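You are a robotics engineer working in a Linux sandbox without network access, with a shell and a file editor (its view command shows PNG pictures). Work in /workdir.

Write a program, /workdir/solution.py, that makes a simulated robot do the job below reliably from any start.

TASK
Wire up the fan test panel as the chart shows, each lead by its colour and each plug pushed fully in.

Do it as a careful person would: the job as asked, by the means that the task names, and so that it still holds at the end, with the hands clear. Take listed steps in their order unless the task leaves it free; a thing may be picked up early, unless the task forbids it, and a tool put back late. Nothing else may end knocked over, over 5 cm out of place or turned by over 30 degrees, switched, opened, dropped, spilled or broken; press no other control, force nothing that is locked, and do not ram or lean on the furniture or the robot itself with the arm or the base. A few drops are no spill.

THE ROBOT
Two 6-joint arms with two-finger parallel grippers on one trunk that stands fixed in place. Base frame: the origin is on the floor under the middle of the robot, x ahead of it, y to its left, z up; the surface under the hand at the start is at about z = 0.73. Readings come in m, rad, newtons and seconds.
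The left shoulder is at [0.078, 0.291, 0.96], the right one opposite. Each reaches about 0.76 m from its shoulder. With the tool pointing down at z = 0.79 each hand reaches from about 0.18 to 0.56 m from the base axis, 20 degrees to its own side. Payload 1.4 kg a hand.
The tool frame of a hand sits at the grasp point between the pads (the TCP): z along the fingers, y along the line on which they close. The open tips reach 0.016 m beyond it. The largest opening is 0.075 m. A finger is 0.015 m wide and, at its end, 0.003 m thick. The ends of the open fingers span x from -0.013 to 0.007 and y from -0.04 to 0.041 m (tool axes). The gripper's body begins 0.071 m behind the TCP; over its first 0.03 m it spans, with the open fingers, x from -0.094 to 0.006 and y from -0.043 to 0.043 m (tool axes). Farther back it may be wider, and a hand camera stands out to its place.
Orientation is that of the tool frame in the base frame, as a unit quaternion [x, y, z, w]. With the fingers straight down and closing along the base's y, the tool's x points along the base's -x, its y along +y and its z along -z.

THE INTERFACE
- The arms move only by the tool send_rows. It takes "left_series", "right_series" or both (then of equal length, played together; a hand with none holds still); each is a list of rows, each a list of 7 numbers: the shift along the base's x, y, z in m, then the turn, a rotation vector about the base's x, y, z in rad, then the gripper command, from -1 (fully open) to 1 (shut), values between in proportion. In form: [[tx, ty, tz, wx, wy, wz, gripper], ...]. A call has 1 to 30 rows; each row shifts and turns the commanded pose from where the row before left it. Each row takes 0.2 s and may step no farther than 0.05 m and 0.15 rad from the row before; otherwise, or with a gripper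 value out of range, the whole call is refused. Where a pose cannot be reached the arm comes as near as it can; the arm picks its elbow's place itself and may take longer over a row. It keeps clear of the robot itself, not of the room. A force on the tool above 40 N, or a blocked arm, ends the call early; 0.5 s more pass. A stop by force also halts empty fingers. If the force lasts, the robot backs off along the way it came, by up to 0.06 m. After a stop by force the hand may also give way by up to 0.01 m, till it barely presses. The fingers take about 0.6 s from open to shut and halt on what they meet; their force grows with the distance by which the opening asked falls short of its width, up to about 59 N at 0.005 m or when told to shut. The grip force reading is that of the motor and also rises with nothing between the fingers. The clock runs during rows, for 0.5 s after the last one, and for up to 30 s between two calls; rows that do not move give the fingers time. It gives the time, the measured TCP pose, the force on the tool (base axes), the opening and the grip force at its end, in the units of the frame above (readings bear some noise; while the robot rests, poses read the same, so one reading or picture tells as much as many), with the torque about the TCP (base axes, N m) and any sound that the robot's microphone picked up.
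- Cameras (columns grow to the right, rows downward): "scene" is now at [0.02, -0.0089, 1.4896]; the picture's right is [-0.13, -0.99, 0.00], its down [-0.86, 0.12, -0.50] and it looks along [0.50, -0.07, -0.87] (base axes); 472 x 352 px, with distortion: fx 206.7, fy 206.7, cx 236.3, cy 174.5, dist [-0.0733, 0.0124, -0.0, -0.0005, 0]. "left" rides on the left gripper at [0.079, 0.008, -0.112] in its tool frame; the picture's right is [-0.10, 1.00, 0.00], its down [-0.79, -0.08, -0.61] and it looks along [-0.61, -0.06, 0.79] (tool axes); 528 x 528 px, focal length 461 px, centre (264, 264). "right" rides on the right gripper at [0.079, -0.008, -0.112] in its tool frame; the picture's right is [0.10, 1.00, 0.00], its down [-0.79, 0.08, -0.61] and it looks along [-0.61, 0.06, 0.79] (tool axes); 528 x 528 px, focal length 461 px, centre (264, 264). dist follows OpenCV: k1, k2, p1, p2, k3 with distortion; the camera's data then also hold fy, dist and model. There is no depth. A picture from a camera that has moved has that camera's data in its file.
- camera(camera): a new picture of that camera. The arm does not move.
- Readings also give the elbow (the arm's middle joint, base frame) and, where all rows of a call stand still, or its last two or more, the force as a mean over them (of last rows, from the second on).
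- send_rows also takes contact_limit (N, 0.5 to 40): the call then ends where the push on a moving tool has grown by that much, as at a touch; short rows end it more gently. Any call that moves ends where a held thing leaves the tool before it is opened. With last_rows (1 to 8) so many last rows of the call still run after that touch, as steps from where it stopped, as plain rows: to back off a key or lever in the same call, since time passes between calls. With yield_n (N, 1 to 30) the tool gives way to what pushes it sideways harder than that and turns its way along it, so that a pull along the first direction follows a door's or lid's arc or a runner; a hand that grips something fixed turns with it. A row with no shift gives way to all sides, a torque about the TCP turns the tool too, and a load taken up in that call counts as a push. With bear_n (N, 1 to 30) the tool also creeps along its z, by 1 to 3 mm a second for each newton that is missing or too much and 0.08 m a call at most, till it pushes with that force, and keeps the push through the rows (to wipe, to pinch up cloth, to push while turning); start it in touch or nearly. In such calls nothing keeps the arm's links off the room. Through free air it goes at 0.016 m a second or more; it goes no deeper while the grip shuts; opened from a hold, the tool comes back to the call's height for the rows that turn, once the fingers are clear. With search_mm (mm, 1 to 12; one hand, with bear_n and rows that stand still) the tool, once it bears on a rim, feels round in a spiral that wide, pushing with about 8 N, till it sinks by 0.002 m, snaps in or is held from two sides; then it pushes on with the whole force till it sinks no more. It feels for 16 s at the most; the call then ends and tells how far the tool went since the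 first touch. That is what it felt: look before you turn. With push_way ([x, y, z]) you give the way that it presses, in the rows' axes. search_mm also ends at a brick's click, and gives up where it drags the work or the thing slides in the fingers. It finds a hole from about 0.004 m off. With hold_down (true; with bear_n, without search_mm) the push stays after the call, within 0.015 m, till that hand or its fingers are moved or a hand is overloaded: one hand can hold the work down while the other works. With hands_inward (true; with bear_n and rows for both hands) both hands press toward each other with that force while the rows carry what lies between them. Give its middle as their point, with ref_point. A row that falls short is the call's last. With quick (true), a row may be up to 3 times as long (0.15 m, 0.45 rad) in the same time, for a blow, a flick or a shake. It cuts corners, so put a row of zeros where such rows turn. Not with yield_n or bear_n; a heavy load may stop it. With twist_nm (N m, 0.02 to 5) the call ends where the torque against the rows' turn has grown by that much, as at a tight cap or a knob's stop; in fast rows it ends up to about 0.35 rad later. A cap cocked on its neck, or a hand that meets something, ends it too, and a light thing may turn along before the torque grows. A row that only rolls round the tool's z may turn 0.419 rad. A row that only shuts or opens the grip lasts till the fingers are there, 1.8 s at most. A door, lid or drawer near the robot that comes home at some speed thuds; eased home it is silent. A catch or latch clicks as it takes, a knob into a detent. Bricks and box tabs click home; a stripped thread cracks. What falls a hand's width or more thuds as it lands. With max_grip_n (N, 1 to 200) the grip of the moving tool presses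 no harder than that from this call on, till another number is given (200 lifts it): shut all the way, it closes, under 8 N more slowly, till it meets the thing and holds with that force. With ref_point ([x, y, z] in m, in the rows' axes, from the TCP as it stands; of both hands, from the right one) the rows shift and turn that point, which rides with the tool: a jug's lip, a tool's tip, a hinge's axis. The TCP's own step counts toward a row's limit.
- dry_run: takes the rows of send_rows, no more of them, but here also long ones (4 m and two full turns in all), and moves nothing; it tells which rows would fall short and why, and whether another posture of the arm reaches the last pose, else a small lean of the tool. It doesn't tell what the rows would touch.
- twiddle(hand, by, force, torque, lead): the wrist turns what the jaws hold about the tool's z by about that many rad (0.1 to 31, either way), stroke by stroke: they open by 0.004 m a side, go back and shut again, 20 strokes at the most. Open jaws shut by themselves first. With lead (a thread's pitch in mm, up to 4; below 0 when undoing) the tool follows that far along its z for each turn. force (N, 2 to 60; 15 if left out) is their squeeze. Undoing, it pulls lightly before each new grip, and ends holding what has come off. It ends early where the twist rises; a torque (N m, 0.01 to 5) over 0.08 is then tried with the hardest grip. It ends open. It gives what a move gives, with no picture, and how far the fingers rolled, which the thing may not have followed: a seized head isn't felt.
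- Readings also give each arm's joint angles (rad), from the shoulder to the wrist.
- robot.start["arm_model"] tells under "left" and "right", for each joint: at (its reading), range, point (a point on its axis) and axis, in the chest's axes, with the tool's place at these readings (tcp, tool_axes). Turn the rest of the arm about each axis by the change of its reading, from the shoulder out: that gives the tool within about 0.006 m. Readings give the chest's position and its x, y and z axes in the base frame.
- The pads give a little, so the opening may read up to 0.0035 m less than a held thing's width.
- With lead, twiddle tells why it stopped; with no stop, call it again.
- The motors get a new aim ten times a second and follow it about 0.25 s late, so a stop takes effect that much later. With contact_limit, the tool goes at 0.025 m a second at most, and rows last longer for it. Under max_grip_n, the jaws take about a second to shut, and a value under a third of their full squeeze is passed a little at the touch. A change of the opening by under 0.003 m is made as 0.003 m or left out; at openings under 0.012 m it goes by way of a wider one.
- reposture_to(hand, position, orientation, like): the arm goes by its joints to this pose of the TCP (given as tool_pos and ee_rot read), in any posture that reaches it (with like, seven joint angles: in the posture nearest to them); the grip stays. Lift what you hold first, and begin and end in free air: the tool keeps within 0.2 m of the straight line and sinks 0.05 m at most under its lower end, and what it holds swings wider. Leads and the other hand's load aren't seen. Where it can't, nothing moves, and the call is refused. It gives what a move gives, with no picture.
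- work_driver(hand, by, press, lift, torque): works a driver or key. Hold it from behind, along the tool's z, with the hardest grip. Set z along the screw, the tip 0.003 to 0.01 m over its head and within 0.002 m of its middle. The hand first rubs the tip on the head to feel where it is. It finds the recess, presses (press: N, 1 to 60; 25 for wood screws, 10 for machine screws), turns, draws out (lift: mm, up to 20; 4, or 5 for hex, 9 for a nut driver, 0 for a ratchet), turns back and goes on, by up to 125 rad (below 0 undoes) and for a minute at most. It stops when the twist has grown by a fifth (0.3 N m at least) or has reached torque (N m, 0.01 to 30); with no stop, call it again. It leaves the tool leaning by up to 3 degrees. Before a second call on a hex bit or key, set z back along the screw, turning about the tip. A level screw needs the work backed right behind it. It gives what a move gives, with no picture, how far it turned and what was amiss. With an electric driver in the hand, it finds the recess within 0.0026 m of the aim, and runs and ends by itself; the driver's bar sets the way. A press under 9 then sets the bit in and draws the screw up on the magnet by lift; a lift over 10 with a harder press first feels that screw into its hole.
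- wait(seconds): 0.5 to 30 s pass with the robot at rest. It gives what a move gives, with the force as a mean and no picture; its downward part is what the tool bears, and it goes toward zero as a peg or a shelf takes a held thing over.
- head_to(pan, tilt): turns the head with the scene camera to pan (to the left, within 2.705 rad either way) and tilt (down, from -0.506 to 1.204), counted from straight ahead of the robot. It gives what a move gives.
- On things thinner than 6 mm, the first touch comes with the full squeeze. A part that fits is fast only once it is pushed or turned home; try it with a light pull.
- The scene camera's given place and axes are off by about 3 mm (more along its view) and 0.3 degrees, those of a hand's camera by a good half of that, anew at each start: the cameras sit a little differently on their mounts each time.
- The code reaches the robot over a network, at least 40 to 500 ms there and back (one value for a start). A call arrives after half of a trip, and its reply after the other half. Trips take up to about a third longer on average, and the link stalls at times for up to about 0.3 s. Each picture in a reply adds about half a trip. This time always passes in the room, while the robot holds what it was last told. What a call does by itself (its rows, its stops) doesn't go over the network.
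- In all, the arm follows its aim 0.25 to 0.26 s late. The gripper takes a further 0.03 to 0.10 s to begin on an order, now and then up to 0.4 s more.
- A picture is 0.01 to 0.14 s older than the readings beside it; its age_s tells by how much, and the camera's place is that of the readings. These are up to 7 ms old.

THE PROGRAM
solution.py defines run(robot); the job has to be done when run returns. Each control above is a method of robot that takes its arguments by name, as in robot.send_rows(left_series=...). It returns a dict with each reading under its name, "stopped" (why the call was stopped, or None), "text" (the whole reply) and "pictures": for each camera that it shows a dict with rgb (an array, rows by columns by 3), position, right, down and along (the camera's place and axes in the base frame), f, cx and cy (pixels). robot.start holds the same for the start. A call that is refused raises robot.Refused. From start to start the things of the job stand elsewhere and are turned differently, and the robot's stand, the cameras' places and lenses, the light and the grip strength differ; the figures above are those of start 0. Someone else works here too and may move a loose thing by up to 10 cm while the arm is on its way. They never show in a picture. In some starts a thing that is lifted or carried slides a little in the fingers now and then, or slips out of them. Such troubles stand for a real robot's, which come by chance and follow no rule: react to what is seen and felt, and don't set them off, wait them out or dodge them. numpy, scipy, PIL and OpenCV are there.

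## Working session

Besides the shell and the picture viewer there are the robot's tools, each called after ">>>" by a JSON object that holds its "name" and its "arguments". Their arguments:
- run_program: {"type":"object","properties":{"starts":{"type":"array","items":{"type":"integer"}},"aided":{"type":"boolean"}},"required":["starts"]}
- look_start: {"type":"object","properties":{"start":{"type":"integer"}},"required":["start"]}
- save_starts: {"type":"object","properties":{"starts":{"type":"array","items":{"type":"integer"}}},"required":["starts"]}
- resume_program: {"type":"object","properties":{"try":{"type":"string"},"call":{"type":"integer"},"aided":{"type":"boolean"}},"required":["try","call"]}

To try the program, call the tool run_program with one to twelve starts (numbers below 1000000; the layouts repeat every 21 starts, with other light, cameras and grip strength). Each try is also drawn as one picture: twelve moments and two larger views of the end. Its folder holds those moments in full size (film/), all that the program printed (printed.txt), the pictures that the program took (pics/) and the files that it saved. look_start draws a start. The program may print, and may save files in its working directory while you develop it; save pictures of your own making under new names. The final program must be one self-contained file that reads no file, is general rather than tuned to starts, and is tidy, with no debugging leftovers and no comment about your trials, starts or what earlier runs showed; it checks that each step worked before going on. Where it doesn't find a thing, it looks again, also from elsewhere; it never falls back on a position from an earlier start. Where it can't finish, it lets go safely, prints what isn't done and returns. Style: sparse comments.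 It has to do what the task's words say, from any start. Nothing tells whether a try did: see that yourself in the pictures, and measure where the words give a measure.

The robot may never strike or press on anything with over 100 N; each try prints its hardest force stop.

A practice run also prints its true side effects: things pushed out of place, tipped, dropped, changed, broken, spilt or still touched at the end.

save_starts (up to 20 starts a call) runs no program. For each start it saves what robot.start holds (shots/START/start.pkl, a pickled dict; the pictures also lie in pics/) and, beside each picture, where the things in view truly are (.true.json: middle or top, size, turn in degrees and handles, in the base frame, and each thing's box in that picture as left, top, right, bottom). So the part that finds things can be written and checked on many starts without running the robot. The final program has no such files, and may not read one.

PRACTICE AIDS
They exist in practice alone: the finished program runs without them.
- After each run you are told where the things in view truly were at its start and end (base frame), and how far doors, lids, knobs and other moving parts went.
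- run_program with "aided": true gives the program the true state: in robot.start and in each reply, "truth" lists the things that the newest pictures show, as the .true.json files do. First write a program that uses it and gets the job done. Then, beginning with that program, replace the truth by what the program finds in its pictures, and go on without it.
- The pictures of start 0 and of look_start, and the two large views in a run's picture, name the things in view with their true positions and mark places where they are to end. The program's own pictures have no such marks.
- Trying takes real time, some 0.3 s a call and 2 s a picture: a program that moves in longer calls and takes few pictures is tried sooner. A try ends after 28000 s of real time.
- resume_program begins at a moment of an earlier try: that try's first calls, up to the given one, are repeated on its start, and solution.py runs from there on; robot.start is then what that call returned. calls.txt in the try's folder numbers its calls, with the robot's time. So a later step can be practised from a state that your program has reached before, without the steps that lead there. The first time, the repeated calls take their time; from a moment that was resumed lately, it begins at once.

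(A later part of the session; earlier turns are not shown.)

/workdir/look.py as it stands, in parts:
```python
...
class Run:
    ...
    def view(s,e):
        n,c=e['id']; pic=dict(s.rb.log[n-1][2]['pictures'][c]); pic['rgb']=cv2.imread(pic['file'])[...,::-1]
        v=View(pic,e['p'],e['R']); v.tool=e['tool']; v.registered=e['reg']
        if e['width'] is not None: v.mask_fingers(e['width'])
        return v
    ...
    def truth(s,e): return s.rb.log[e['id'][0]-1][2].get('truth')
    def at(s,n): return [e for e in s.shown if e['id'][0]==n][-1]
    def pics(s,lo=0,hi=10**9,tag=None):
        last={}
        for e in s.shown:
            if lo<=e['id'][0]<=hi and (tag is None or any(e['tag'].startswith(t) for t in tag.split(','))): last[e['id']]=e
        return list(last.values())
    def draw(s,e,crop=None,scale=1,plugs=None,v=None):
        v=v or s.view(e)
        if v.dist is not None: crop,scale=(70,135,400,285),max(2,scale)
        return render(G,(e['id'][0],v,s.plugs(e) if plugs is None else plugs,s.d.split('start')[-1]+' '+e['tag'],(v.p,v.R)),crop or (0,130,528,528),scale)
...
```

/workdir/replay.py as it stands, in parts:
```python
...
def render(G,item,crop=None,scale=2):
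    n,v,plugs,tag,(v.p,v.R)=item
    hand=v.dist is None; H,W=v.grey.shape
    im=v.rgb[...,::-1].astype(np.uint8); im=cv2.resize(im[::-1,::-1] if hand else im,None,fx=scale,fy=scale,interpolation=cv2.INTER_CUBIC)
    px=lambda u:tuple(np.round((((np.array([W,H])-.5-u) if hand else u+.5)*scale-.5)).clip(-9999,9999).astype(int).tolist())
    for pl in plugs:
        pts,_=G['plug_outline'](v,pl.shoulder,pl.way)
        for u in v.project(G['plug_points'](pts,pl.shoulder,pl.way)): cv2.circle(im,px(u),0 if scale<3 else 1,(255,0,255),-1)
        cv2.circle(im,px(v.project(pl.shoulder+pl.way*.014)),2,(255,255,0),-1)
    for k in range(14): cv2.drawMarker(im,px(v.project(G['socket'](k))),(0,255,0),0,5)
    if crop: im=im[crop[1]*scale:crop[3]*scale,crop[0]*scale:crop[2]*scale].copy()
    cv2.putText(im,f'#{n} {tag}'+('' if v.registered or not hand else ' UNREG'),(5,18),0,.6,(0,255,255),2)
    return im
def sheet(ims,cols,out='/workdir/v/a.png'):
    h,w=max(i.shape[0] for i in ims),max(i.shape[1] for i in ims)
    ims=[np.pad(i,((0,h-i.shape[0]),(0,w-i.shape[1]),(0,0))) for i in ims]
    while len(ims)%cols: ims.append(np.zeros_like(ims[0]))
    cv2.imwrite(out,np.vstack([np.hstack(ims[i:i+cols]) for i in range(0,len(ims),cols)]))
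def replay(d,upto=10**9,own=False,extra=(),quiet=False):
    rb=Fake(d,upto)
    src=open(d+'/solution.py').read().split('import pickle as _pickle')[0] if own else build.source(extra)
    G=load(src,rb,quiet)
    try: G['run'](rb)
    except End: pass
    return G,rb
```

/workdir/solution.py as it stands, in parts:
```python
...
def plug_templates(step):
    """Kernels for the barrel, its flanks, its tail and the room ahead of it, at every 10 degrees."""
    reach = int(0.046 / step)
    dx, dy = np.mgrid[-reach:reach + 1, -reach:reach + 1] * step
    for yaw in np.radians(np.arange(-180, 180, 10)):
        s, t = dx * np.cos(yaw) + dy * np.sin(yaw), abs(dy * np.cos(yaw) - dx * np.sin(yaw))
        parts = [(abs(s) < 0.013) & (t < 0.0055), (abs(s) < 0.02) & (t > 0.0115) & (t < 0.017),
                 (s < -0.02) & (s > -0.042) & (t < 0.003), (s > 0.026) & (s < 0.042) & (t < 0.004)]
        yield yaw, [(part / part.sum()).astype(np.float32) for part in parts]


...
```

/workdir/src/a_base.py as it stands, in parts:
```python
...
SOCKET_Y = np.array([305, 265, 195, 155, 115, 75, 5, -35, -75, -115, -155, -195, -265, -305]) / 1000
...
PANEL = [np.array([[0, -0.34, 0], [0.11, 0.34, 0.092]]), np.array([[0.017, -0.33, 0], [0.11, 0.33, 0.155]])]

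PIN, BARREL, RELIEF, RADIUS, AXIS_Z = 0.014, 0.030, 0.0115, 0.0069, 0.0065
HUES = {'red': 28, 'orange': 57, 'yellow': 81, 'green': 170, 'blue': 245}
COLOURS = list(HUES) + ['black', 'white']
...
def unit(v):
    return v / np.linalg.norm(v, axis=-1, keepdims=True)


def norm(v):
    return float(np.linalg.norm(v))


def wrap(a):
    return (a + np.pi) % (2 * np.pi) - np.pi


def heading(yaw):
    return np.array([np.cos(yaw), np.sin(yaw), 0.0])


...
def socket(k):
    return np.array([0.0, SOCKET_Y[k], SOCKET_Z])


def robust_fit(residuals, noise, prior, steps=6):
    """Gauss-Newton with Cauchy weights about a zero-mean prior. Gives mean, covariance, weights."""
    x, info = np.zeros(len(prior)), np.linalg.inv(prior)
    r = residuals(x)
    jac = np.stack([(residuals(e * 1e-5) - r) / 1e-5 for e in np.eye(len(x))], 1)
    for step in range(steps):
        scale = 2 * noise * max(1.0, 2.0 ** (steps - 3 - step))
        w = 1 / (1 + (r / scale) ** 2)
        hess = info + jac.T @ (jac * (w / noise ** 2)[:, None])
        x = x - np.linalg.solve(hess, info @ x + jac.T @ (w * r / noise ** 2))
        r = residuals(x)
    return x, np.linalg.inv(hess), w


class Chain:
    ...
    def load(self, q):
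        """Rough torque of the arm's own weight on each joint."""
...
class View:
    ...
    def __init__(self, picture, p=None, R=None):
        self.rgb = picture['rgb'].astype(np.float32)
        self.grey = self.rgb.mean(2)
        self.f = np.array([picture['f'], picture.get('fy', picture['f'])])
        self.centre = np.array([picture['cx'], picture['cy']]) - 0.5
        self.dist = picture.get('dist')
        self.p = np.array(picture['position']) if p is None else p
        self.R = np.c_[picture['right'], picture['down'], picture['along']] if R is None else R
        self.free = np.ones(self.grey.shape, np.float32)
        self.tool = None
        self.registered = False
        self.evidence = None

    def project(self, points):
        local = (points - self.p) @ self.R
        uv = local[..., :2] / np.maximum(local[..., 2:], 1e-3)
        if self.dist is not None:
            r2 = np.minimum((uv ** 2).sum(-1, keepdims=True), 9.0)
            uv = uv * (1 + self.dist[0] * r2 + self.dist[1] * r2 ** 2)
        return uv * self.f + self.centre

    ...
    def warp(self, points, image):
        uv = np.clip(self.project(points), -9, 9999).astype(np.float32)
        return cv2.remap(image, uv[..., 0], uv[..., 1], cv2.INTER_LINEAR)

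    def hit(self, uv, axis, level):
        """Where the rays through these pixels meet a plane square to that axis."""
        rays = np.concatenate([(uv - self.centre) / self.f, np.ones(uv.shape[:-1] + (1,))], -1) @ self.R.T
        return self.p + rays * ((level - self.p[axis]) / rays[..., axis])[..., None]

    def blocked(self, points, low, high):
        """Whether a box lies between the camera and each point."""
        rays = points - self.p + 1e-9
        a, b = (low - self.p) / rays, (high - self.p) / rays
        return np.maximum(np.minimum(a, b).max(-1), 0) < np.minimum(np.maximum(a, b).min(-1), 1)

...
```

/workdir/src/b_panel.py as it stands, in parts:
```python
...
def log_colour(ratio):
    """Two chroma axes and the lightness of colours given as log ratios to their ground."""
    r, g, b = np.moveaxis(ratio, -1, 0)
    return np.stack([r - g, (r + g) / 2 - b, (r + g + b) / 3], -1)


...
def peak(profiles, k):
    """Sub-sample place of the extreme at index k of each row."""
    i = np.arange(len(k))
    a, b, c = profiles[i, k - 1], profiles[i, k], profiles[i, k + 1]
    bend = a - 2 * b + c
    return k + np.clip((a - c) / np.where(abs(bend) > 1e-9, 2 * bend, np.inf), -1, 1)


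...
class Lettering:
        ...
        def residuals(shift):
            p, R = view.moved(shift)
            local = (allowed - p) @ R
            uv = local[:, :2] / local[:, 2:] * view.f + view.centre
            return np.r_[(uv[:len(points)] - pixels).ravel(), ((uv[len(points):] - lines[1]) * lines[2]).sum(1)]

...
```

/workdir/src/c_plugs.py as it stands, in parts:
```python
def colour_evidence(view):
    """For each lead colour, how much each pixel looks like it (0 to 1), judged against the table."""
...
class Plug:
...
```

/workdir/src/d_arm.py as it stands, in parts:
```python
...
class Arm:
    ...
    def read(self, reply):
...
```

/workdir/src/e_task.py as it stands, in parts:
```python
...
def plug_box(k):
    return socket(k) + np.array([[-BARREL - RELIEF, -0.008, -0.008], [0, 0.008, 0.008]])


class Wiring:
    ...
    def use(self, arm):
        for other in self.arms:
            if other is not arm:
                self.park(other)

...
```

```bash
cd /workdir && cat > truthlib.py <<'E'
from look import *
def panel_of(st_or_reply):
    for t in st_or_reply:
        if 'panel' in t['name'] and 'chart' not in t['name']: return t
E
python3 - <<'E'
from truthlib import *
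st,log=pickle.load(open('runs/008_start4/log.pkl','rb'))
print([t['name'] for t in st['truth']])
print(panel_of(st['truth']))
for s in (4,10,3):
  st,log=pickle.load(open(f'runs/008_start{s}/log.pkl','rb'))
  for i,(n,k,r) in enumerate(log):
    if n=='send_rows' and 'snap' in str(r.get('heard','')):
        side=list(k)[0][:-7]
        out=[]
        for j in (i-1,i,i+1,i+4):
            rr=log[j][2]; tp=np.array(r[side+'_tool_pos'])
            pl=[t for t in rr.get('truth',[]) if 'plug' in t['name']]
            t=min(pl,key=lambda t:norm(t['centre']-tp-[.02,0,-.01])) if pl else None
            out.append((t['centre'],t['tilt'],'S' if rr['stopped'] else '') if t else None)
        print(s,i+1,out)
E
```

```text
['yellow test lead', 'yellow test plug', 'red test lead', 'red test plug', 'red test plug', 'green test lead', 'green test plug', 'green test plug', 'black test lead', 'black test plug', 'black test plug', 'white test lead', 'white test plug', 'white test plug', 'blue test lead', 'blue test plug']
None
4 33 [([0.532, 0.355, 0.772], 91, ''), ([0.536, 0.355, 0.772], 90, ''), ([0.536, 0.355, 0.772], 89, 'S'), ([0.536, 0.355, 0.772], 90, '')]
4 54 [([0.53, 0.245, 0.771], 92, ''), ([0.536, 0.245, 0.772], 90, ''), ([0.536, 0.245, 0.772], 90, 'S'), ([0.536, 0.245, 0.772], 90, '')]
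4 80 [([0.53, -0.065, 0.771], 92, ''), ([0.536, -0.065, 0.772], 90, ''), ([0.536, -0.065, 0.772], 90, ''), ([0.536, -0.065, 0.772], 90, '')]
4 102 [([0.531, 0.125, 0.773], 89, ''), ([0.536, 0.125, 0.773], 88, ''), ([0.536, 0.125, 0.773], 88, 'S'), ([0.536, 0.125, 0.772], 89, '')]
4 259 [([0.532, 0.205, 0.772], 89, ''), ([0.536, 0.205, 0.772], 89, ''), ([0.536, 0.205, 0.772], 90, 'S'), ([0.536, 0.205, 0.772], 90, '')]
4 290 [([0.533, -0.145, 0.773], 87, 'S'), ([0.536, -0.145, 0.773], 88, 'S'), ([0.536, -0.145, 0.773], 88, 'S'), ([0.536, -0.145, 0.772], 89, '')]
4 347 [([0.53, 0.055, 0.771], 93, ''), ([0.536, 0.055, 0.771], 92, ''), ([0.536, 0.055, 0.772], 91, ''), ([0.536, 0.055, 0.772], 91, '')]
4 370 [([0.536, 0.355, 0.772], 90, ''), ([0.536, 0.355, 0.772], 90, ''), ([0.536, 0.355, 0.772], 90, 'S'), ([0.536, 0.355, 0.772], 90, '')]
4 394 [([0.536, -0.145, 0.772], 90, ''), ([0.536, -0.145, 0.772], 90, ''), ([0.536, -0.145, 0.772], 90, 'S'), ([0.536, -0.145, 0.772], 90, '')]
4 425 [([0.536, -0.145, 0.772], 90, ''), ([0.536, -0.145, 0.772], 90, ''), ([0.536, -0.145, 0.772], 90, 'S'), ([0.536, -0.145, 0.772], 90, '')]
4 466 [([0.533, 0.165, 0.773], 87, 'S'), ([0.536, 0.165, 0.772], 89, 'S'), ([0.536, 0.165, 0.772], 89, 'S'), ([0.536, 0.165, 0.772], 89, '')]
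4 488 [([0.531, -0.025, 0.771], 92, ''), ([0.536, -0.025, 0.772], 90, ''), ([0.536, -0.025, 0.772], 89, 'S'), ([0.536, -0.024, 0.772], 90, '')]
10 34 [([0.481, 0.355, 0.772], 91, ''), ([0.486, 0.355, 0.773], 88, ''), ([0.486, 0.355, 0.773], 88, 'S'), ([0.486, 0.355, 0.772], 90, '')]
10 67 [([0.482, 0.245, 0.772], 90, ''), ([0.486, 0.245, 0.772], 90, 'S'), ([0.486, 0.245, 0.772], 89, 'S'), ([0.486, 0.245, 0.772], 89, '')]
10 93 [([0.481, -0.065, 0.771], 93, ''), ([0.486, -0.065, 0.772], 90, ''), ([0.486, -0.065, 0.772], 90, ''), ([0.486, -0.065, 0.772], 90, '')]
10 113 [([0.48, 0.125, 0.771], 93, ''), ([0.486, 0.125, 0.772], 91, ''), ([0.486, 0.125, 0.772], 90, 'S'), ([0.486, 0.125, 0.772], 90, '')]
10 149 [([0.483, 0.015, 0.771], 91, ''), ([0.486, 0.015, 0.771], 91, ''), ([0.486, 0.015, 0.772], 91, ''), ([0.486, 0.015, 0.772], 91, '')]
10 176 [([0.479, 0.205, 0.771], 92, 'S'), ([0.486, 0.205, 0.772], 91, ''), ([0.486, 0.205, 0.772], 89, ''), ([0.486, 0.205, 0.772], 89, '')]
10 319 [([0.48, 0.055, 0.771], 92, ''), ([0.486, 0.055, 0.772], 91, ''), ([0.486, 0.055, 0.772], 90, ''), ([0.486, 0.055, 0.772], 90, '')]
10 344 [([0.483, 0.315, 0.772], 91, ''), ([0.486, 0.315, 0.772], 90, ''), ([0.486, 0.315, 0.772], 90, 'S'), ([0.486, 0.315, 0.772], 90, '')]
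10 379 [([0.398, -0.116, 0.736], 90, ''), ([0.398, -0.116, 0.736], 90, ''), ([0.398, -0.116, 0.736], 90, 'S'), ([0.398, -0.116, 0.736], 90, '')]
10 404 [([0.486, -0.065, 0.772], 91, ''), ([0.486, -0.065, 0.772], 91, ''), ([0.486, -0.065, 0.772], 91, ''), ([0.486, -0.065, 0.772], 91, '')]
10 437 [([0.48, 0.165, 0.771], 93, ''), ([0.486, 0.165, 0.772], 91, ''), ([0.486, 0.165, 0.772], 90, ''), ([0.486, 0.165, 0.772], 90, '')]
10 463 [([0.483, -0.025, 0.772], 91, ''), ([0.486, -0.025, 0.771], 91, ''), ([0.486, -0.025, 0.772], 90, 'S'), ([0.486, -0.025, 0.772], 90, '')]
3 72 [([0.532, 0.455, 0.771], 92, ''), ([0.536, 0.455, 0.772], 90, ''), ([0.536, 0.455, 0.772], 89, 'S'), ([0.536, 0.455, 0.772], 90, '')]
3 110 [([0.533, 0.345, 0.773], 88, ''), ([0.536, 0.345, 0.773], 88, 'S'), ([0.536, 0.345, 0.773], 88, 'S'), ([0.536, 0.345, 0.773], 89, '')]
3 133 [([0.53, 0.035, 0.771], 93, ''), ([0.536, 0.035, 0.772], 91, ''), ([0.536, 0.035, 0.772], 89, 'S'), ([0.536, 0.035, 0.772], 90, '')]
3 158 [([0.53, 0.225, 0.771], 93, ''), ([0.536, 0.225, 0.772], 90, ''), ([0.536, 0.225, 0.772], 90, 'S'), ([0.536, 0.225, 0.772], 90, '')]
3 195 [([0.533, 0.115, 0.773], 88, ''), ([0.536, 0.115, 0.773], 88, 'S'), ([0.536, 0.115, 0.773], 88, 'S'), ([0.536, 0.115, 0.772], 89, '')]
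3 502 [([0.532, 0.265, 0.773], 87, 'S'), ([0.536, 0.265, 0.772], 89, 'S'), ([0.536, 0.265, 0.773], 88, 'S'), ([0.536, 0.265, 0.772], 89, '')]
3 529 [([0.531, 0.075, 0.773], 88, ''), ([0.536, 0.075, 0.773], 88, ''), ([0.536, 0.075, 0.773], 88, 'S'), ([0.536, 0.075, 0.772], 89, '')]
```

```bash
cd /workdir && cat > truthlib.py <<'E'
from look import *
import functools
def origin(r):
    """true panel origin in the base frame, from seated plugs"""
    if hasattr(r,'o'): return r.o
    seen=[t for n,k,x in r.rb.log if isinstance(x,dict) for t in x.get('truth',[]) if 'plug' in t['name'] and abs(t['centre'][2]-.772)<.0006]
    est=[l for l in open(r.d+'/notes.txt') if l.startswith('panel')][-1]
    est=np.array([float(v) for v in est.split('[')[1].split(']')[0].split()])/1000
    r.o=np.array([round(est[0]/.01)*.01,round(est[1]/.01)*.01,.73])
    c=np.array([t['centre'] for t in seen if abs(t['centre'][0]+.014-est[0])<.012])
    if len(c):
        dy=c[:,1,None]-SOCKET_Y-est[1]; dy=dy[np.arange(len(c)),abs(dy).argmin(1)]
        r.o=np.array([np.median(c[:,0])+.014,est[1]+np.median(dy),.73])
    return r.o
def true_plugs(r,e,colour=None):
    out=[]
    for t in r.truth(e) or []:
        if 'plug' in t['name'] and (colour is None or t['name'].startswith(colour)):
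            c=np.array(t['centre'])-origin(r); way=heading(np.radians(t['yaw']+90)); 
            if way[0]<0: way=-way
            p=Plug(t['name'].split()[0],c+way*.01375,way,1.0); p.c=c; p.tilt=t['tilt']; out.append(p)
    return out
def entries(names,tag,reg=None):
    for n in names:
        r=Run(n)
        for e in r.pics(tag=tag):
            if reg is None or e['reg']==reg: yield r,e
R8=[f'008_start{s}' for s in (0,2,3,4,5,10)]
E
cat > g28.py <<'E'
from truthlib import *
import matplotlib; matplotlib.use('Agg'); import matplotlib.pyplot as plt
fig,ax=plt.subplots(2,6,figsize=(18,6.5))
for col,n in enumerate(R8):
    data={'black':[],'white':[],'table':[]}
    for r,e in list(entries([n],'lying,hover',True))[::2]:
        v=r.view(e); colour_evidence(v); F=np.dstack([v.chroma,v.light])
        for p in true_plugs(r,e):
            if p.colour in data and p.c[2]<.009:
                pts=p.shoulder-np.outer(np.linspace(.004,.026,6),p.way); pts=(pts[:,None]+np.outer([-.004,0,.004],np.cross(Z,p.way))).reshape(-1,3)
                uv=v.project(pts); ok=v.at(uv,v.free)>.99; data[p.colour]+=list(v.at(uv[ok],F))
        g=np.c_[np.random.uniform(-.25,-.003,400),np.random.uniform(-.45,.45,400),np.zeros(400)]; uv=v.project(g); ok=v.at(uv,v.free)>.99; data['table']+=list(v.at(uv[ok],F))
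    for k,c in (('table','g'),('black','k'),('white','r')):
        d=np.array(data[k]); 
        if len(d): ax[0,col].plot(d[:,0],d[:,2],c+'.',ms=1.5); ax[1,col].plot(d[:,0],d[:,1],c+'.',ms=1.5)
    ax[0,col].set(xlim=(-.2,.3),ylim=(-1.6,1.1),title=n); ax[1,col].set(xlim=(-.2,.3),ylim=(-.3,.2)); print(n,origin(r))
plt.tight_layout(); plt.savefig('v/a.png',dpi=90)
E
python3 g28.py
```

```text
Traceback (most recent call last):
  File "/workdir/g28.py", line 2, in <module>
    import matplotlib; matplotlib.use('Agg'); import matplotlib.pyplot as plt
    ^^^^^^^^^^^^^^^^^
ModuleNotFoundError: No module named 'matplotlib'
```

View /workdir/v/a.png

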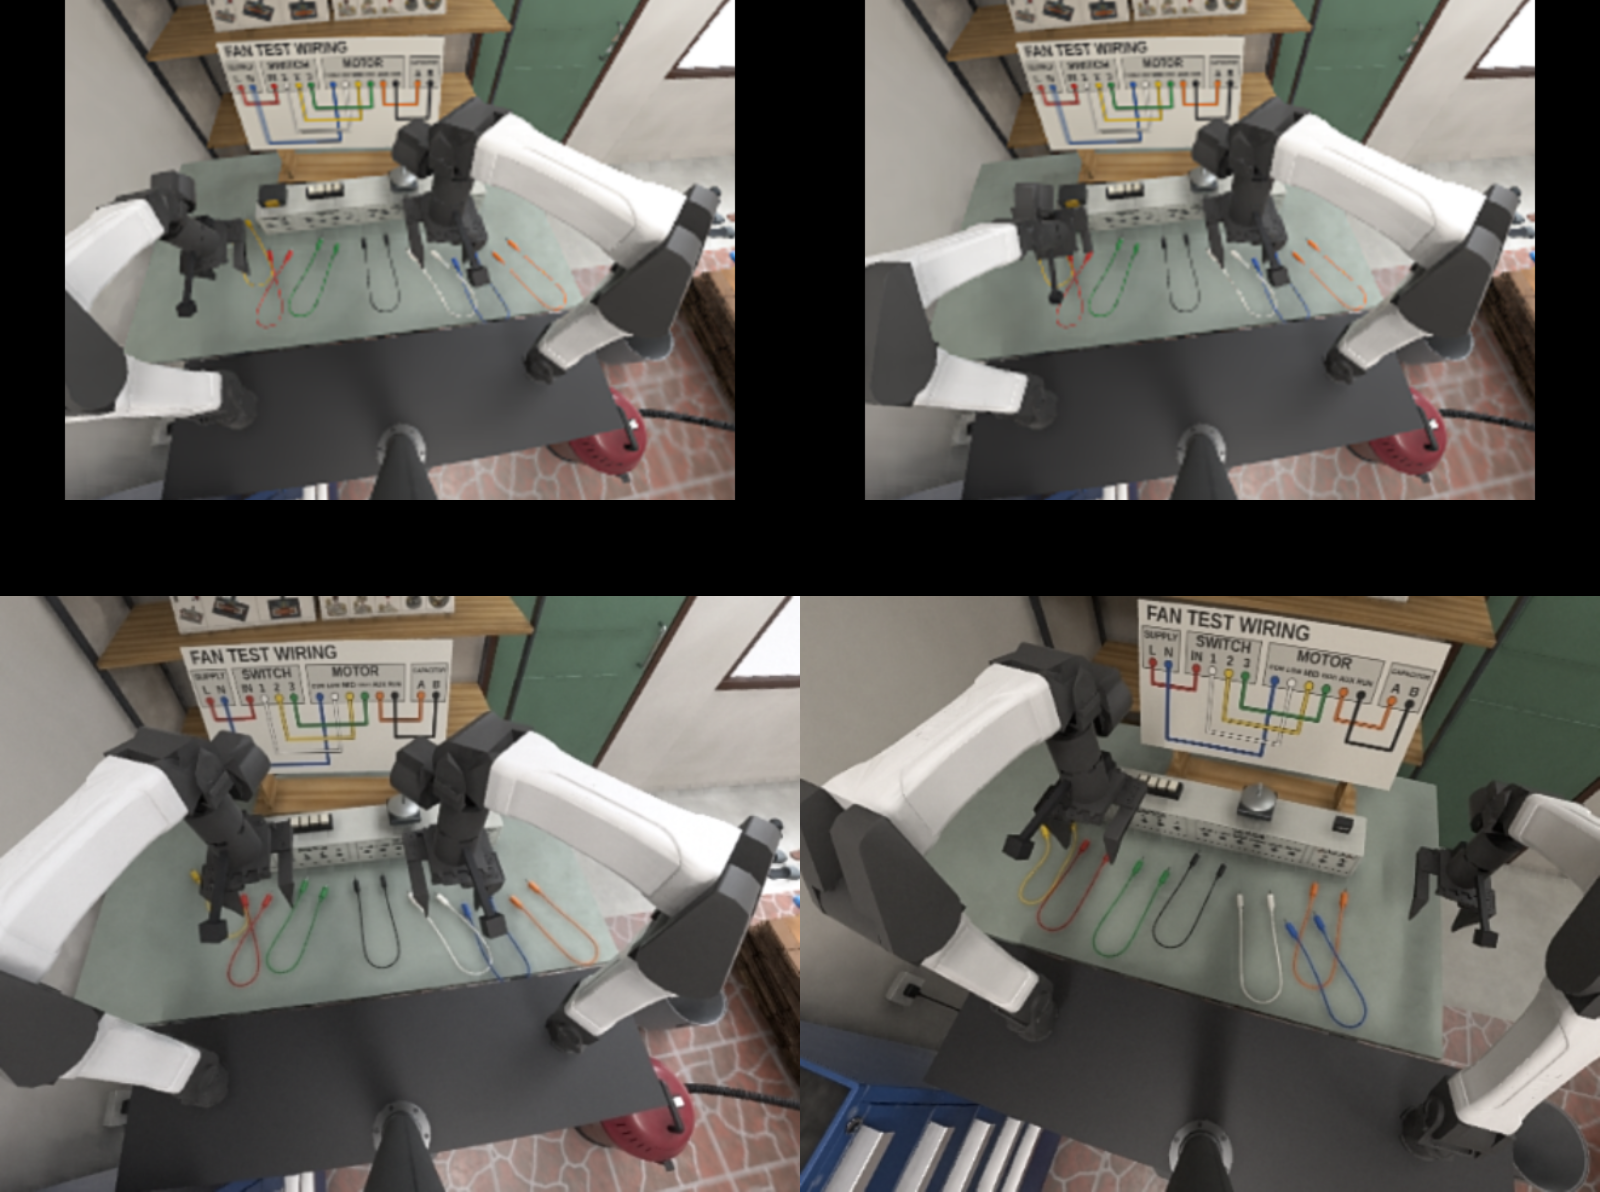

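```bash
cd /workdir && cat > g28.py <<'E'
from truthlib import *
tiles=[[],[]]
def scat(im,x,y,xl,yl,c):
    u=((x-xl[0])/(xl[1]-xl[0])*240).astype(int); w=((yl[1]-y)/(yl[1]-yl[0])*240).astype(int); ok=(u>=0)&(u<240)&(w>=0)&(w<240); im[w[ok],u[ok]]=c
for col,n in enumerate(R8):
    data={'black':[],'white':[],'table':[]}
    for r,e in list(entries([n],'lying,hover',True))[::2]:
        v=r.view(e); colour_evidence(v); F=np.dstack([v.chroma,v.light])
        for p in true_plugs(r,e):
            if p.colour in data and p.c[2]<.009:
                pts=p.shoulder-np.outer(np.linspace(.004,.026,6),p.way); pts=(pts[:,None]+np.outer([-.004,0,.004],np.cross(Z,p.way))).reshape(-1,3)
                uv=v.project(pts); ok=v.at(uv,v.free)>.99; data[p.colour]+=list(v.at(uv[ok],F))
        g=np.c_[np.random.uniform(-.25,-.003,400),np.random.uniform(-.45,.45,400),np.zeros(400)]; uv=v.project(g); ok=v.at(uv,v.free)>.99; data['table']+=list(v.at(uv[ok],F))
    for row,(j,yl) in enumerate(((2,(-1.6,1.0)),(1,(-.3,.2)))):
        im=np.full((240,240,3),255,np.uint8); t=np.linspace(-2,2,3000)
        for g in (0,.1): scat(im,t*0+g,t,(-.2,.3),yl,(210,210,210))
        for g in ((0,-.5,-1,.5) if j==2 else (0,-.1)): scat(im,t,t*0+g,(-.2,.3),yl,(210,210,210))
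        for k,c in (('table',(0,170,0)),('black',(0,0,0)),('white',(0,0,255))):
            d=np.array(data[k]); 
            if len(d): scat(im,d[:,0],d[:,j],(-.2,.3),yl,c)
        tiles[row].append(im)
    print(n,origin(r))
sheet(tiles[0]+tiles[1],6)
E
python3 g28.py
```

```text
008_start0 [0.55 0.   0.73]
008_start2 [0.55 0.   0.73]
008_start3 [0.55 0.15 0.73]
008_start4 [0.55 0.05 0.73]
008_start5 [0.55 0.15 0.73]
008_start10 [0.5  0.05 0.73]
```

View /workdir/v/a.png

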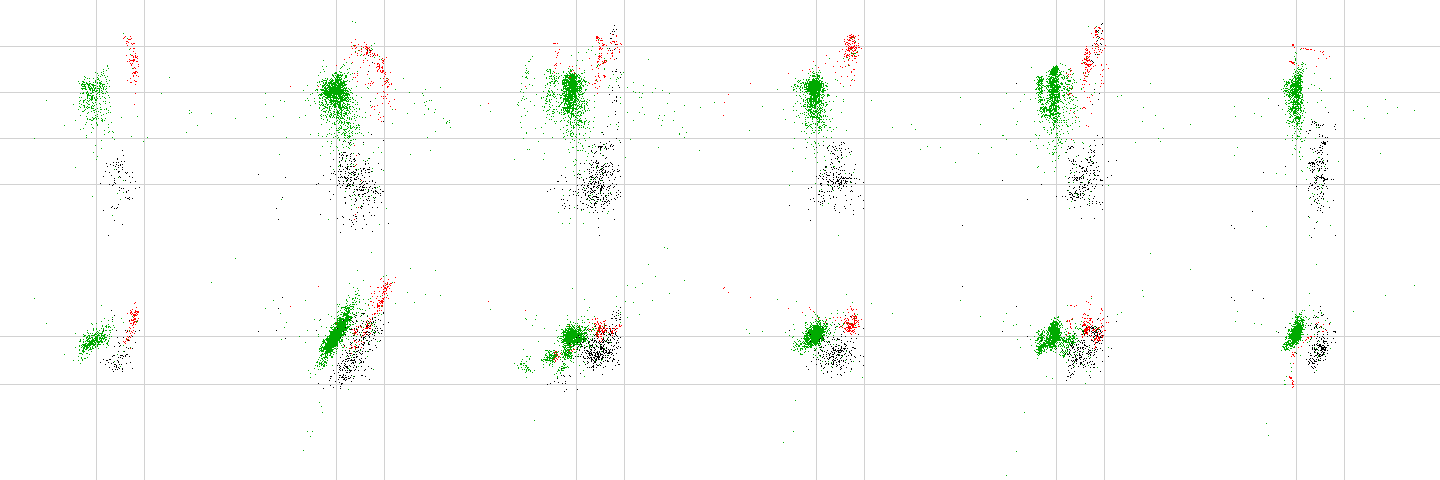

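```bash
cd /workdir && cp -r src src_v1 && python3 - <<'E'
import re
s=open('src/a_base.py').read()
s=s.replace("""        self.evidence = None

""","""        self.colours = self.edges = None

""")
s=s.replace("""        rays = np.concatenate([(uv - self.centre) / self.f, np.ones(uv.shape[:-1] + (1,))], -1) @ self.R.T
        return self.p + rays * ((level - self.p[axis]) / rays[..., axis])[..., None]
""","""        flat = (uv - self.centre) / self.f
        if self.dist is not None:
            flat = cv2.undistortPoints(flat.reshape(-1, 1, 2), np.eye(3), np.array(self.dist)).reshape(uv.shape)
        rays = np.concatenate([flat, np.ones(uv.shape[:-1] + (1,))], -1) @ self.R.T
        return self.p + rays * (-self.p[2] / np.minimum(rays[..., 2:], -0.01))
""").replace('''    def hit(self, uv, axis, level):
        """Where the rays through these pixels meet a plane square to that axis."""''','''    def on_table(self, uv):
        """Where the rays through these pixels meet the table."""''')
open('src/a_base.py','w').write(s)
E
grep -n "\.hit(" src/*.py
cat > src/c_plugs.py <<'E'
def ramp(value, low, high):
    return np.clip((value - low) / (high - low), 0, 1)


class Colours:
    """How much each pixel of a view looks like each lead colour (0 to 1), judged against the table."""

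    def __init__(self, view):
        def shrink(image):
            return cv2.resize(image, (image.shape[1] // 4, image.shape[0] // 4), interpolation=cv2.INTER_AREA)

        table = shrink(view.free) > 0.99
        spots = view.on_table(np.stack(np.indices(table.shape)[::-1], -1) * 4 + 1.5)
        table &= ~view.blocked(spots, *PANEL[0] + [[-0.002], [0.002]]) & inside(spots, TABLE)
        rgb = view.rgb if view.dist is not None else cv2.GaussianBlur(view.rgb, (0, 0), 0.7)
        usual = np.median(shrink(rgb)[table] if table.sum() > 100 else rgb[view.free > 0], 0)
        a, b, light = np.moveaxis(log_colour(np.log((rgb + 8) / (usual + 8)).astype(np.float32)), -1, 0)
        chroma, hue = np.hypot(a, b), np.degrees(np.arctan2(b, a))
        self.of = {}
        for colour, own in HUES.items():
            width, full = (35, 0.55) if colour in ('green', 'blue') else (16, 0.8)
            self.of[colour] = ramp(chroma, 0.12, full) * ramp(abs((hue - own + 180) % 360 - 180), width, width - 6)
        plain = ramp(chroma, 0.35, 0.2)
        self.bare = (chroma < 0.17) & (light < 0.3) & (light > -0.6)
        weight = (table & (shrink(self.bare.astype(np.float32)) > 0.9)).astype(np.float32)
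        size = 2 if view.dist is not None else int(np.clip(3.0 / view.p[2], 8, 24))
        filled = gaussian_filter(shrink(light) * weight, size / 2) / (gaussian_filter(weight, size / 2) + 1e-4)
        ground = np.clip(np.where(weight > 0, shrink(light), filled) * 100 + 128, 0, 255).astype(np.uint8)
        ground = (cv2.resize(cv2.medianBlur(ground, 2 * size + 1), light.shape[::-1]).astype(np.float32) - 128) / 100
        self.of['black'] = plain * ramp(ground - light, 0.3, 0.6)
        self.of['white'] = plain * ramp(light - ground, 0.1, 0.3)

    def foreign(self, colour, among=COLOURS):
        return np.max([self.of[other] for other in among if other != colour], 0)


def colours(view):
    view.colours = view.colours or Colours(view)
    return view.colours


def edge_strength(view):
    """How sharp an edge each pixel lies on (0 to 1), for eight directions of its normal."""
    if view.edges is None:
        gy, gx = np.gradient(cv2.GaussianBlur(np.log(view.rgb + 15), (0, 0), 1.3), axis=(0, 1))
        slopes = np.array([np.linalg.norm(gx * np.cos(a) + gy * np.sin(a), axis=2) for a in np.arange(8) * np.pi / 8])
        view.edges = np.tanh(np.maximum(slopes - np.roll(slopes, 4, 0), 0) / 0.08)
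    return view.edges


class Plug:
    def __init__(self, colour, shoulder, way, score=0.0):
        self.colour, self.shoulder, self.way, self.score = colour, shoulder, way, score

    @property
    def yaw(self):
        return float(np.arctan2(self.way[1], self.way[0]))

    @property
    def middle(self):
        return self.shoulder - self.way * BARREL / 2

    @property
    def tip(self):
        return self.shoulder + self.way * PIN

    @property
    def axes(self):
        across = unit(np.cross(Z, self.way))
        return np.array([self.way, across, np.cross(self.way, across)])

    def points(self, local):
        return self.shoulder + local @ self.axes

    def out_of(self, p, R):
        return Plug(self.colour, p + R @ self.shoulder, R @ self.way, self.score)

    def into(self, p, R):
        return Plug(self.colour, (self.shoulder - p) @ R, self.way @ R, self.score)

    def reversed(self):
        return Plug(self.colour, self.shoulder - self.way * BARREL, -self.way, self.score)


def plug_templates(step):
    """Kernels for the barrel, its flanks, its tail and the room ahead of it, at every 10 degrees."""
    reach = int(0.046 / step)
    dx, dy = np.mgrid[-reach:reach + 1, -reach:reach + 1] * step
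    for yaw in np.radians(np.arange(-180, 180, 10)):
        s, t = dx * np.cos(yaw) + dy * np.sin(yaw), abs(dy * np.cos(yaw) - dx * np.sin(yaw))
        parts = [(abs(s) < 0.013) & (t < 0.0055), (abs(s) < 0.02) & (t > 0.0115) & (t < 0.017),
                 (s < -0.02) & (s > -0.042) & (t < 0.003), (s > 0.026) & (s < 0.042) & (t < 0.004)]
        yield yaw, [(part / part.sum()).astype(np.float32) for part in parts]


def mesh(xs, ys, zs):
    return np.stack(np.meshgrid(xs, ys, zs, indexing='ij'), -1)


def find_plugs(view, colour, boxes, around, reach, least=0.3):
    """Rough poses of the plugs of that colour that lie on the table, best first. The boxes hide what is behind them."""
    step = 0.002
    spans = (np.arange(middle - half, middle + half, step) for middle, half in zip(around, np.add(reach, [0.04, 0.04])))
    grid = mesh(*spans, AXIS_Z)[:, :, 0]
    seen = view.warp(grid, view.free) * inside(grid, TABLE)
    for low, high in boxes:
        seen[view.blocked(grid, low, high)] = 0
    flat = view.warp(grid, colours(view).of[colour].astype(np.float32)) * seen
    best, way = np.zeros_like(flat), np.zeros_like(flat)
    for yaw, (barrel, flanks, tail, ahead) in plug_templates(step):
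        score = cv2.filter2D(flat, -1, 0.85 * barrel - 0.7 * flanks + 0.25 * tail - 0.3 * ahead)
        way[score > best] = yaw
        best = np.maximum(best, score)
    bare = view.warp(grid, colours(view).bare.astype(np.float32))
    best *= ramp(gaussian_filter(bare * seen, 12) / (gaussian_filter(seen, 12) + 0.01), 0.25, 0.5)
    rows, columns = np.nonzero((best == maximum_filter(best, 7)) & (best > least))
    plugs = []
    for i, j in sorted(zip(rows, columns), key=lambda ij: -best[ij]):
        plug = Plug(colour, grid[i, j] + heading(way[i, j]) * BARREL / 2, heading(way[i, j]), float(best[i, j]))
        if all(norm(plug.middle - other.middle) > 0.012 for other in plugs):
            plugs.append(plug)
    return plugs


def plug_outline(view, plug):
    """Points (along the plug, across it, up) on its outline in this view, with their normals in the picture."""
    angles = np.linspace(0, 2 * np.pi, 40, endpoint=False)

    def hull(rings):
        points = np.concatenate([np.c_[np.full(40, s), r * np.cos(angles), r * np.sin(angles)] for s, r in rings])
        uv = view.project(plug.points(points)).astype(np.float32)
        order = cv2.convexHull(uv, returnPoints=False)[:, 0]
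        return points[order], uv[order]

    barrel = hull([(0, RADIUS - 0.001), (-0.001, RADIUS), (0.001 - BARREL, RADIUS), (-BARREL, RADIUS - 0.001)])
    relief = hull([(-BARREL, 0.0043), (-BARREL - RELIEF, 0.0027)])
    cord = hull([(-BARREL - RELIEF, 0.0024), (-BARREL - RELIEF - 0.02, 0.0045)])
    pin = hull([(0, 0.0022), (PIN, 0.0022)])
    points, normals = [], []
    for (corners, uv), others in ((barrel, (relief, cord, pin)), (relief, (barrel, cord))):
        corners, uv = np.r_[corners, corners[:1]], np.r_[uv, uv[:1]]
        length = np.r_[0, np.cumsum(np.linalg.norm(np.diff(uv, axis=0), axis=1))]
        for s in np.arange(0, length[-1], max(2.0, length[-1] / 70)):
            k = np.searchsorted(length, s, 'right') - 1
            t = (s - length[k]) / (length[k + 1] - length[k])
            pixel = (uv[k] + t * (uv[k + 1] - uv[k])).tolist()
            if all(cv2.pointPolygonTest(other[1], pixel, True) < -1 for other in others):
                points.append(corners[k] + t * (corners[k + 1] - corners[k]))
                normal = unit(uv[k + 1] - uv[k])[::-1] * [1, -1]
                normals.append(normal * np.sign(normal @ (pixel - uv.mean(0))))
    return np.reshape(points, (-1, 3)), np.reshape(normals, (-1, 2))


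def fit_plug(view, plug, spread, on_table=True):
    """Fits a plug's outline. Spread: the guess's deviations along, across, up, in yaw and in pitch.

    The score is the share of the outline in sight that was found. Black and white tell only on the table.
    """
    edges, own = edge_strength(view), colours(view).of[plug.colour]
    covered = np.maximum(colours(view).foreign(plug.colour, HUES), 1 - view.free)
    trust = 0.7 if plug.colour in HUES else 0.4 if on_table else 0.0

    def pose(x):
        way = unit(plug.way + x[3:] @ plug.axes[1:])
        return Plug(plug.colour, plug.middle + x[:3] @ plug.axes + way * BARREL / 2, way)

    def merit(uv, normals):
        def look_up(image, offset=0, layer=()):
            u, v = np.moveaxis(np.clip(np.round(uv + offset * normals), 0, len(own) - 1).astype(int), -1, 0)
            return image[layer + (v, u)]

        sharp = look_up(edges, 0, (np.round(np.arctan2(normals[..., 1], normals[..., 0]) * 8 / np.pi).astype(int) % 8,))
        hidden = (look_up(covered, -3) > 0.4) | (uv.min(-1) < 2) | (uv.max(-1) > len(own) - 3)
        return np.where(hidden, 0.25, sharp * (1 - trust + trust * ramp(look_up(own, -3) - look_up(own, 3), 0, 0.6))), hidden

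    points, normals = plug_outline(view, plug)
    if len(points) < 20:
        return None
    random, best = np.random.default_rng(0), np.zeros((1, 5))
    for count, scale in ((2000, 1.2), (60, 0.3), (40, 0.1)):
        xs = np.concatenate([best, *(best + scale * random.normal(size=(count, len(best), 5)) * spread)])
        lever = points + X * BARREL / 2
        local = points + xs[:, None, :3] + np.cross(np.c_[0 * xs[:, 0], -xs[:, 4], xs[:, 3]][:, None], lever)
        scores = merit(view.project(plug.points(local)), normals)[0].mean(1) - 0.012 * ((xs / spread) ** 2).sum(1)
        best = xs[np.argsort(-scores)[:15]]
    x, logs = best[0], np.log(view.rgb + 15)
    for span in (3, 2):
        points, normals = plug_outline(view, pose(x))
        uv, offsets = view.project(pose(x).points(points)), np.arange(-span - 3, span + 3.1, 0.5)
        line, i = uv[:, None] + normals[:, None] * offsets[:, None], np.arange(len(uv))
        value, hidden = merit(line, normals[:, None])
        slope = np.linalg.norm(gaussian_filter1d(view.at(line, logs if trust < 0.5 else view.rgb), 1.6, axis=1, order=1), axis=2)
        k = (value * np.sqrt(slope) * np.exp(-0.3 * (offsets / span) ** 2))[:, 6:-6].argmax(1) + 6
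        in_sight = ~hidden[:, len(offsets) // 2]
        good = in_sight & (value[i, k] > 0.35)
        if good.sum() < 12:
            return None
        for _ in range(2):
            k = k + np.argmax([slope[i, k - 1], slope[i, k], slope[i, k + 1]], 0) - 1
        found, start = uv + normals * (offsets[0] + 0.5 * peak(slope, k))[:, None], x
        x, _, weights = robust_fit(lambda x: ((view.project(pose(x).points(points)) - found) * normals).sum(1)[good],
                                   np.full(good.sum(), 0.6), np.diag(np.square(spread)), start=start)
    fitted = pose(x)
    fitted.score = (weights > 0.5).sum() / max(0.6 * len(uv), in_sight.sum())
    body = view.project(fitted.points(mesh(np.linspace(-0.026, -0.004, 8), [-0.004, 0, 0.004], 0.002)))
    open_to_view = view.at(body, covered, 1) < 0.4
    if trust and (view.at(body, own)[open_to_view] > 0.3).sum() < max(6, 0.5 * open_to_view.sum()):
        return None
    return fitted


def lying_plugs(view, colour, boxes, around, reach):
    """The plugs of that colour on the table near a place, surest first."""
    fits = [fit_plug(view, guess, [0.005, 0.002, 0.001, 0.15, 0.03])
            for rough in find_plugs(view, colour, boxes, around, reach)[:5] for guess in (rough, rough.reversed())]
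    plugs = []
    for plug in sorted(filter(None, fits), key=lambda plug: -plug.score):
        if plug.score > 0.3 and all(norm(plug.middle - other.middle) > 0.012 for other in plugs):
            plugs.append(plug)
    return plugs
E
python3 - <<'E'
s=open('/workdir/src/a_base.py').read()
s=s.replace('''def robust_fit(residuals, noise, prior, steps=6):
    """Gauss-Newton with Cauchy weights about a zero-mean prior. Gives mean, covariance, weights."""
    x, info = np.zeros(len(prior)), np.linalg.inv(prior)
    r = residuals(x)
    jac = np.stack([(residuals(e * 1e-5) - r) / 1e-5 for e in np.eye(len(x))], 1)
''','''def inside(points, box):
    return ((points >= box[0]) & (points <= box[1])).all(-1)


def robust_fit(residuals, noise, prior, steps=4, start=0.0):
    """Gauss-Newton with Cauchy weights about a zero-mean prior. Gives mean, covariance, weights."""
    x, info = start + np.zeros(len(prior)), np.linalg.inv(prior)
    r = residuals(x)
    jac = np.stack([(residuals(x + e * 1e-5) - r) / 1e-5 for e in np.eye(len(x))], 1)
''')
s=s.replace('''
PIN, BARREL''','''TABLE = np.array([[-0.34, -0.56, -0.01], [0.2, 0.66, 0.02]])
WALL = np.array([[-1, 0.66, 0], [1, 1, 1]])

PIN, BARREL''')
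open('/workdir/src/a_base.py','w').write(s)
s=open('/workdir/replay.py').read()
s=s.replace("pts,_=G['plug_outline'](v,pl.shoulder,pl.way)","pts,_=G['plug_outline'](v,pl)").replace("G['plug_points'](pts,pl.shoulder,pl.way)","pl.points(pts)")
open('/workdir/replay.py','w').write(s)
E
cat > g29.py <<'E'
from truthlib import *
import time
res=[]; t0=time.time()
names=sys.argv[1].split(',') if len(sys.argv)>1 else R8
for r,e in entries(names,'lying',True):
    v=r.view(e); tp=true_plugs(r,e)
    centre=v.on_table(np.array([264.,200.]))
    boxes=PANEL+[plug_box(k) for k in range(14) if any(norm(p.shoulder-socket(k))<.01 for p in tp)]
    for c in {'black','white',e['tag'].split()[1]}:
        found=lying_plugs(v,c,boxes,centre,(.17,.2)); own=[p for p in tp if p.colour==c and p.c[2]<.015]
        for f in found:
            d=[norm(f.middle[:2]-p.middle[:2]) if False else norm((f.shoulder-f.way*.01375-p.c)[:2]) for p in own]
            if d and min(d)<.008:
                p=own[int(np.argmin(d))]; p.hit=True; err=(f.shoulder-f.way*.01375-p.c)@f.axes.T; ye=wrap(f.yaw-p.yaw)
                res.append(('ok' if abs(ye)<1 else 'flip',c,f.score,err,ye,r.d[-11:],e['id'],f))
            else: res.append(('fp',c,f.score,f.middle,0,r.d[-11:],e['id'],f))
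        for p in own:
            uv=v.project(p.shoulder-np.outer([0,.015,.04],p.way))
            if not hasattr(p,'hit') and (v.at(uv,v.free)>.99).all() and not v.blocked(p.middle,*PANEL[0]): res.append(('miss',c,0,p.middle,0,r.d[-11:],e['id'],p))
pickle.dump([(a,b,c,d,e,f,g,(h.colour,h.shoulder,h.way)) for a,b,c,d,e,f,g,h in res],open('det.pkl','wb'))
print('t',time.time()-t0)
for c in COLOURS:
    ok=[x for x in res if x[0]=='ok' and x[1]==c]
    if ok: print(c,len(ok),'score pct',np.percentile([x[2] for x in ok],[0,10,25,50]),'err',np.mean([x[3] for x in ok],0)*1000,np.std([x[3] for x in ok],0)*1000,'yaw',np.degrees(np.std([x[4] for x in ok])).round(1))
    for k in ('flip','fp'): print('   ',k,np.array(sorted([x[2] for x in res if x[0]==k and x[1]==c])[::-1][:14]))
    print('    miss',len([x for x in res if x[0]=='miss' and x[1]==c]))
E
python3 g29.py
```

```text
t 203.7181477546692
red 18 score pct [0.91 0.99 1.   1.  ] err [-0.16  0.07 -0.16] [0.44 0.39 0.74] yaw 0.5
    flip []
    fp [0.51 0.43 0.41 0.39]
    miss 0
    flip []
    fp [1.   1.   1.   1.   1.   1.   1.   1.   1.   1.   1.   0.99]
    miss 0
yellow 12 score pct [0.65 0.76 0.94 1.  ] err [-0.78  0.52  1.77] [0.32 0.18 0.32] yaw 0.5
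    flip []
    fp []
    miss 0
green 19 score pct [0.81 0.94 0.97 0.99] err [ 0.24  0.2  -0.49] [0.45 0.39 0.79] yaw 0.4
    flip []
    fp [0.51 0.38]
    miss 0
blue 19 score pct [0.97 1.   1.   1.  ] err [ 0.7  -0.06 -0.34] [0.59 0.47 0.78] yaw 0.2
    flip []
    fp [1.   1.   1.   1.   1.   1.   1.   1.   0.99 0.71 0.56 0.53 0.51 0.49]
    miss 0
black 92 score pct [0.39 0.62 0.83 0.99] err [ 0.43  0.46 -0.68] [1.16 1.01 1.18] yaw 2.6
    flip [1.   0.74 0.68 0.59 0.35]
    fp [0.85 0.83 0.8  0.77 0.76 0.76 0.73 0.73 0.72 0.68 0.68 0.64 0.64 0.64]
    miss 2
white 49 score pct [0.51 0.93 0.98 1.  ] err [-0.63  0.3   1.37] [0.6  0.55 0.97] yaw 1.0
    flip [0.96 0.96 0.87]
    fp [0.76 0.74 0.72 0.6  0.59 0.53 0.53 0.52 0.51 0.47 0.46 0.42 0.34]
    miss 0
```

```bash
cd /workdir && cat > g30.py <<'E'
from truthlib import *
res=pickle.load(open('det.pkl','rb'))
sel=[x for x in res if eval(sys.argv[1],dict(kind=x[0],c=x[1],score=x[2],x=x,norm=norm))]
sel.sort(key=lambda x:-x[2]); print(len(sel)); ims=[]; runs={}
for x in sel[:int(sys.argv[2]) if len(sys.argv)>2 else 24]:
    n='008_start'+x[5].split('start')[1] if len(sys.argv)<4 else sys.argv[3]+'_start'+x[5].split('start')[1]
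    r=runs.setdefault(n,Run(n)); e=r.at(x[6][0]); v=r.view(e); p=Plug(*x[7])
    u=528-v.project(p.middle); u=np.clip(u,60,468).astype(int)
    im=r.draw(e,(u[0]-60,u[1]-60,u[0]+60,u[1]+60),2,[p],v); im[:24]=0; cv2.putText(im,f'{n[9:]}#{x[6][0]} {x[0]} {x[1][:2]} {x[2]:.2f}',(2,17),0,.55,(0,255,255),1); ims.append(im)
sheet(ims,6)
E
python3 g30.py "c in ('black','white') and (kind in('flip','miss') or kind=='fp' and score>.59 or kind=='ok' and score<.6)" 36
```

```text
44
```

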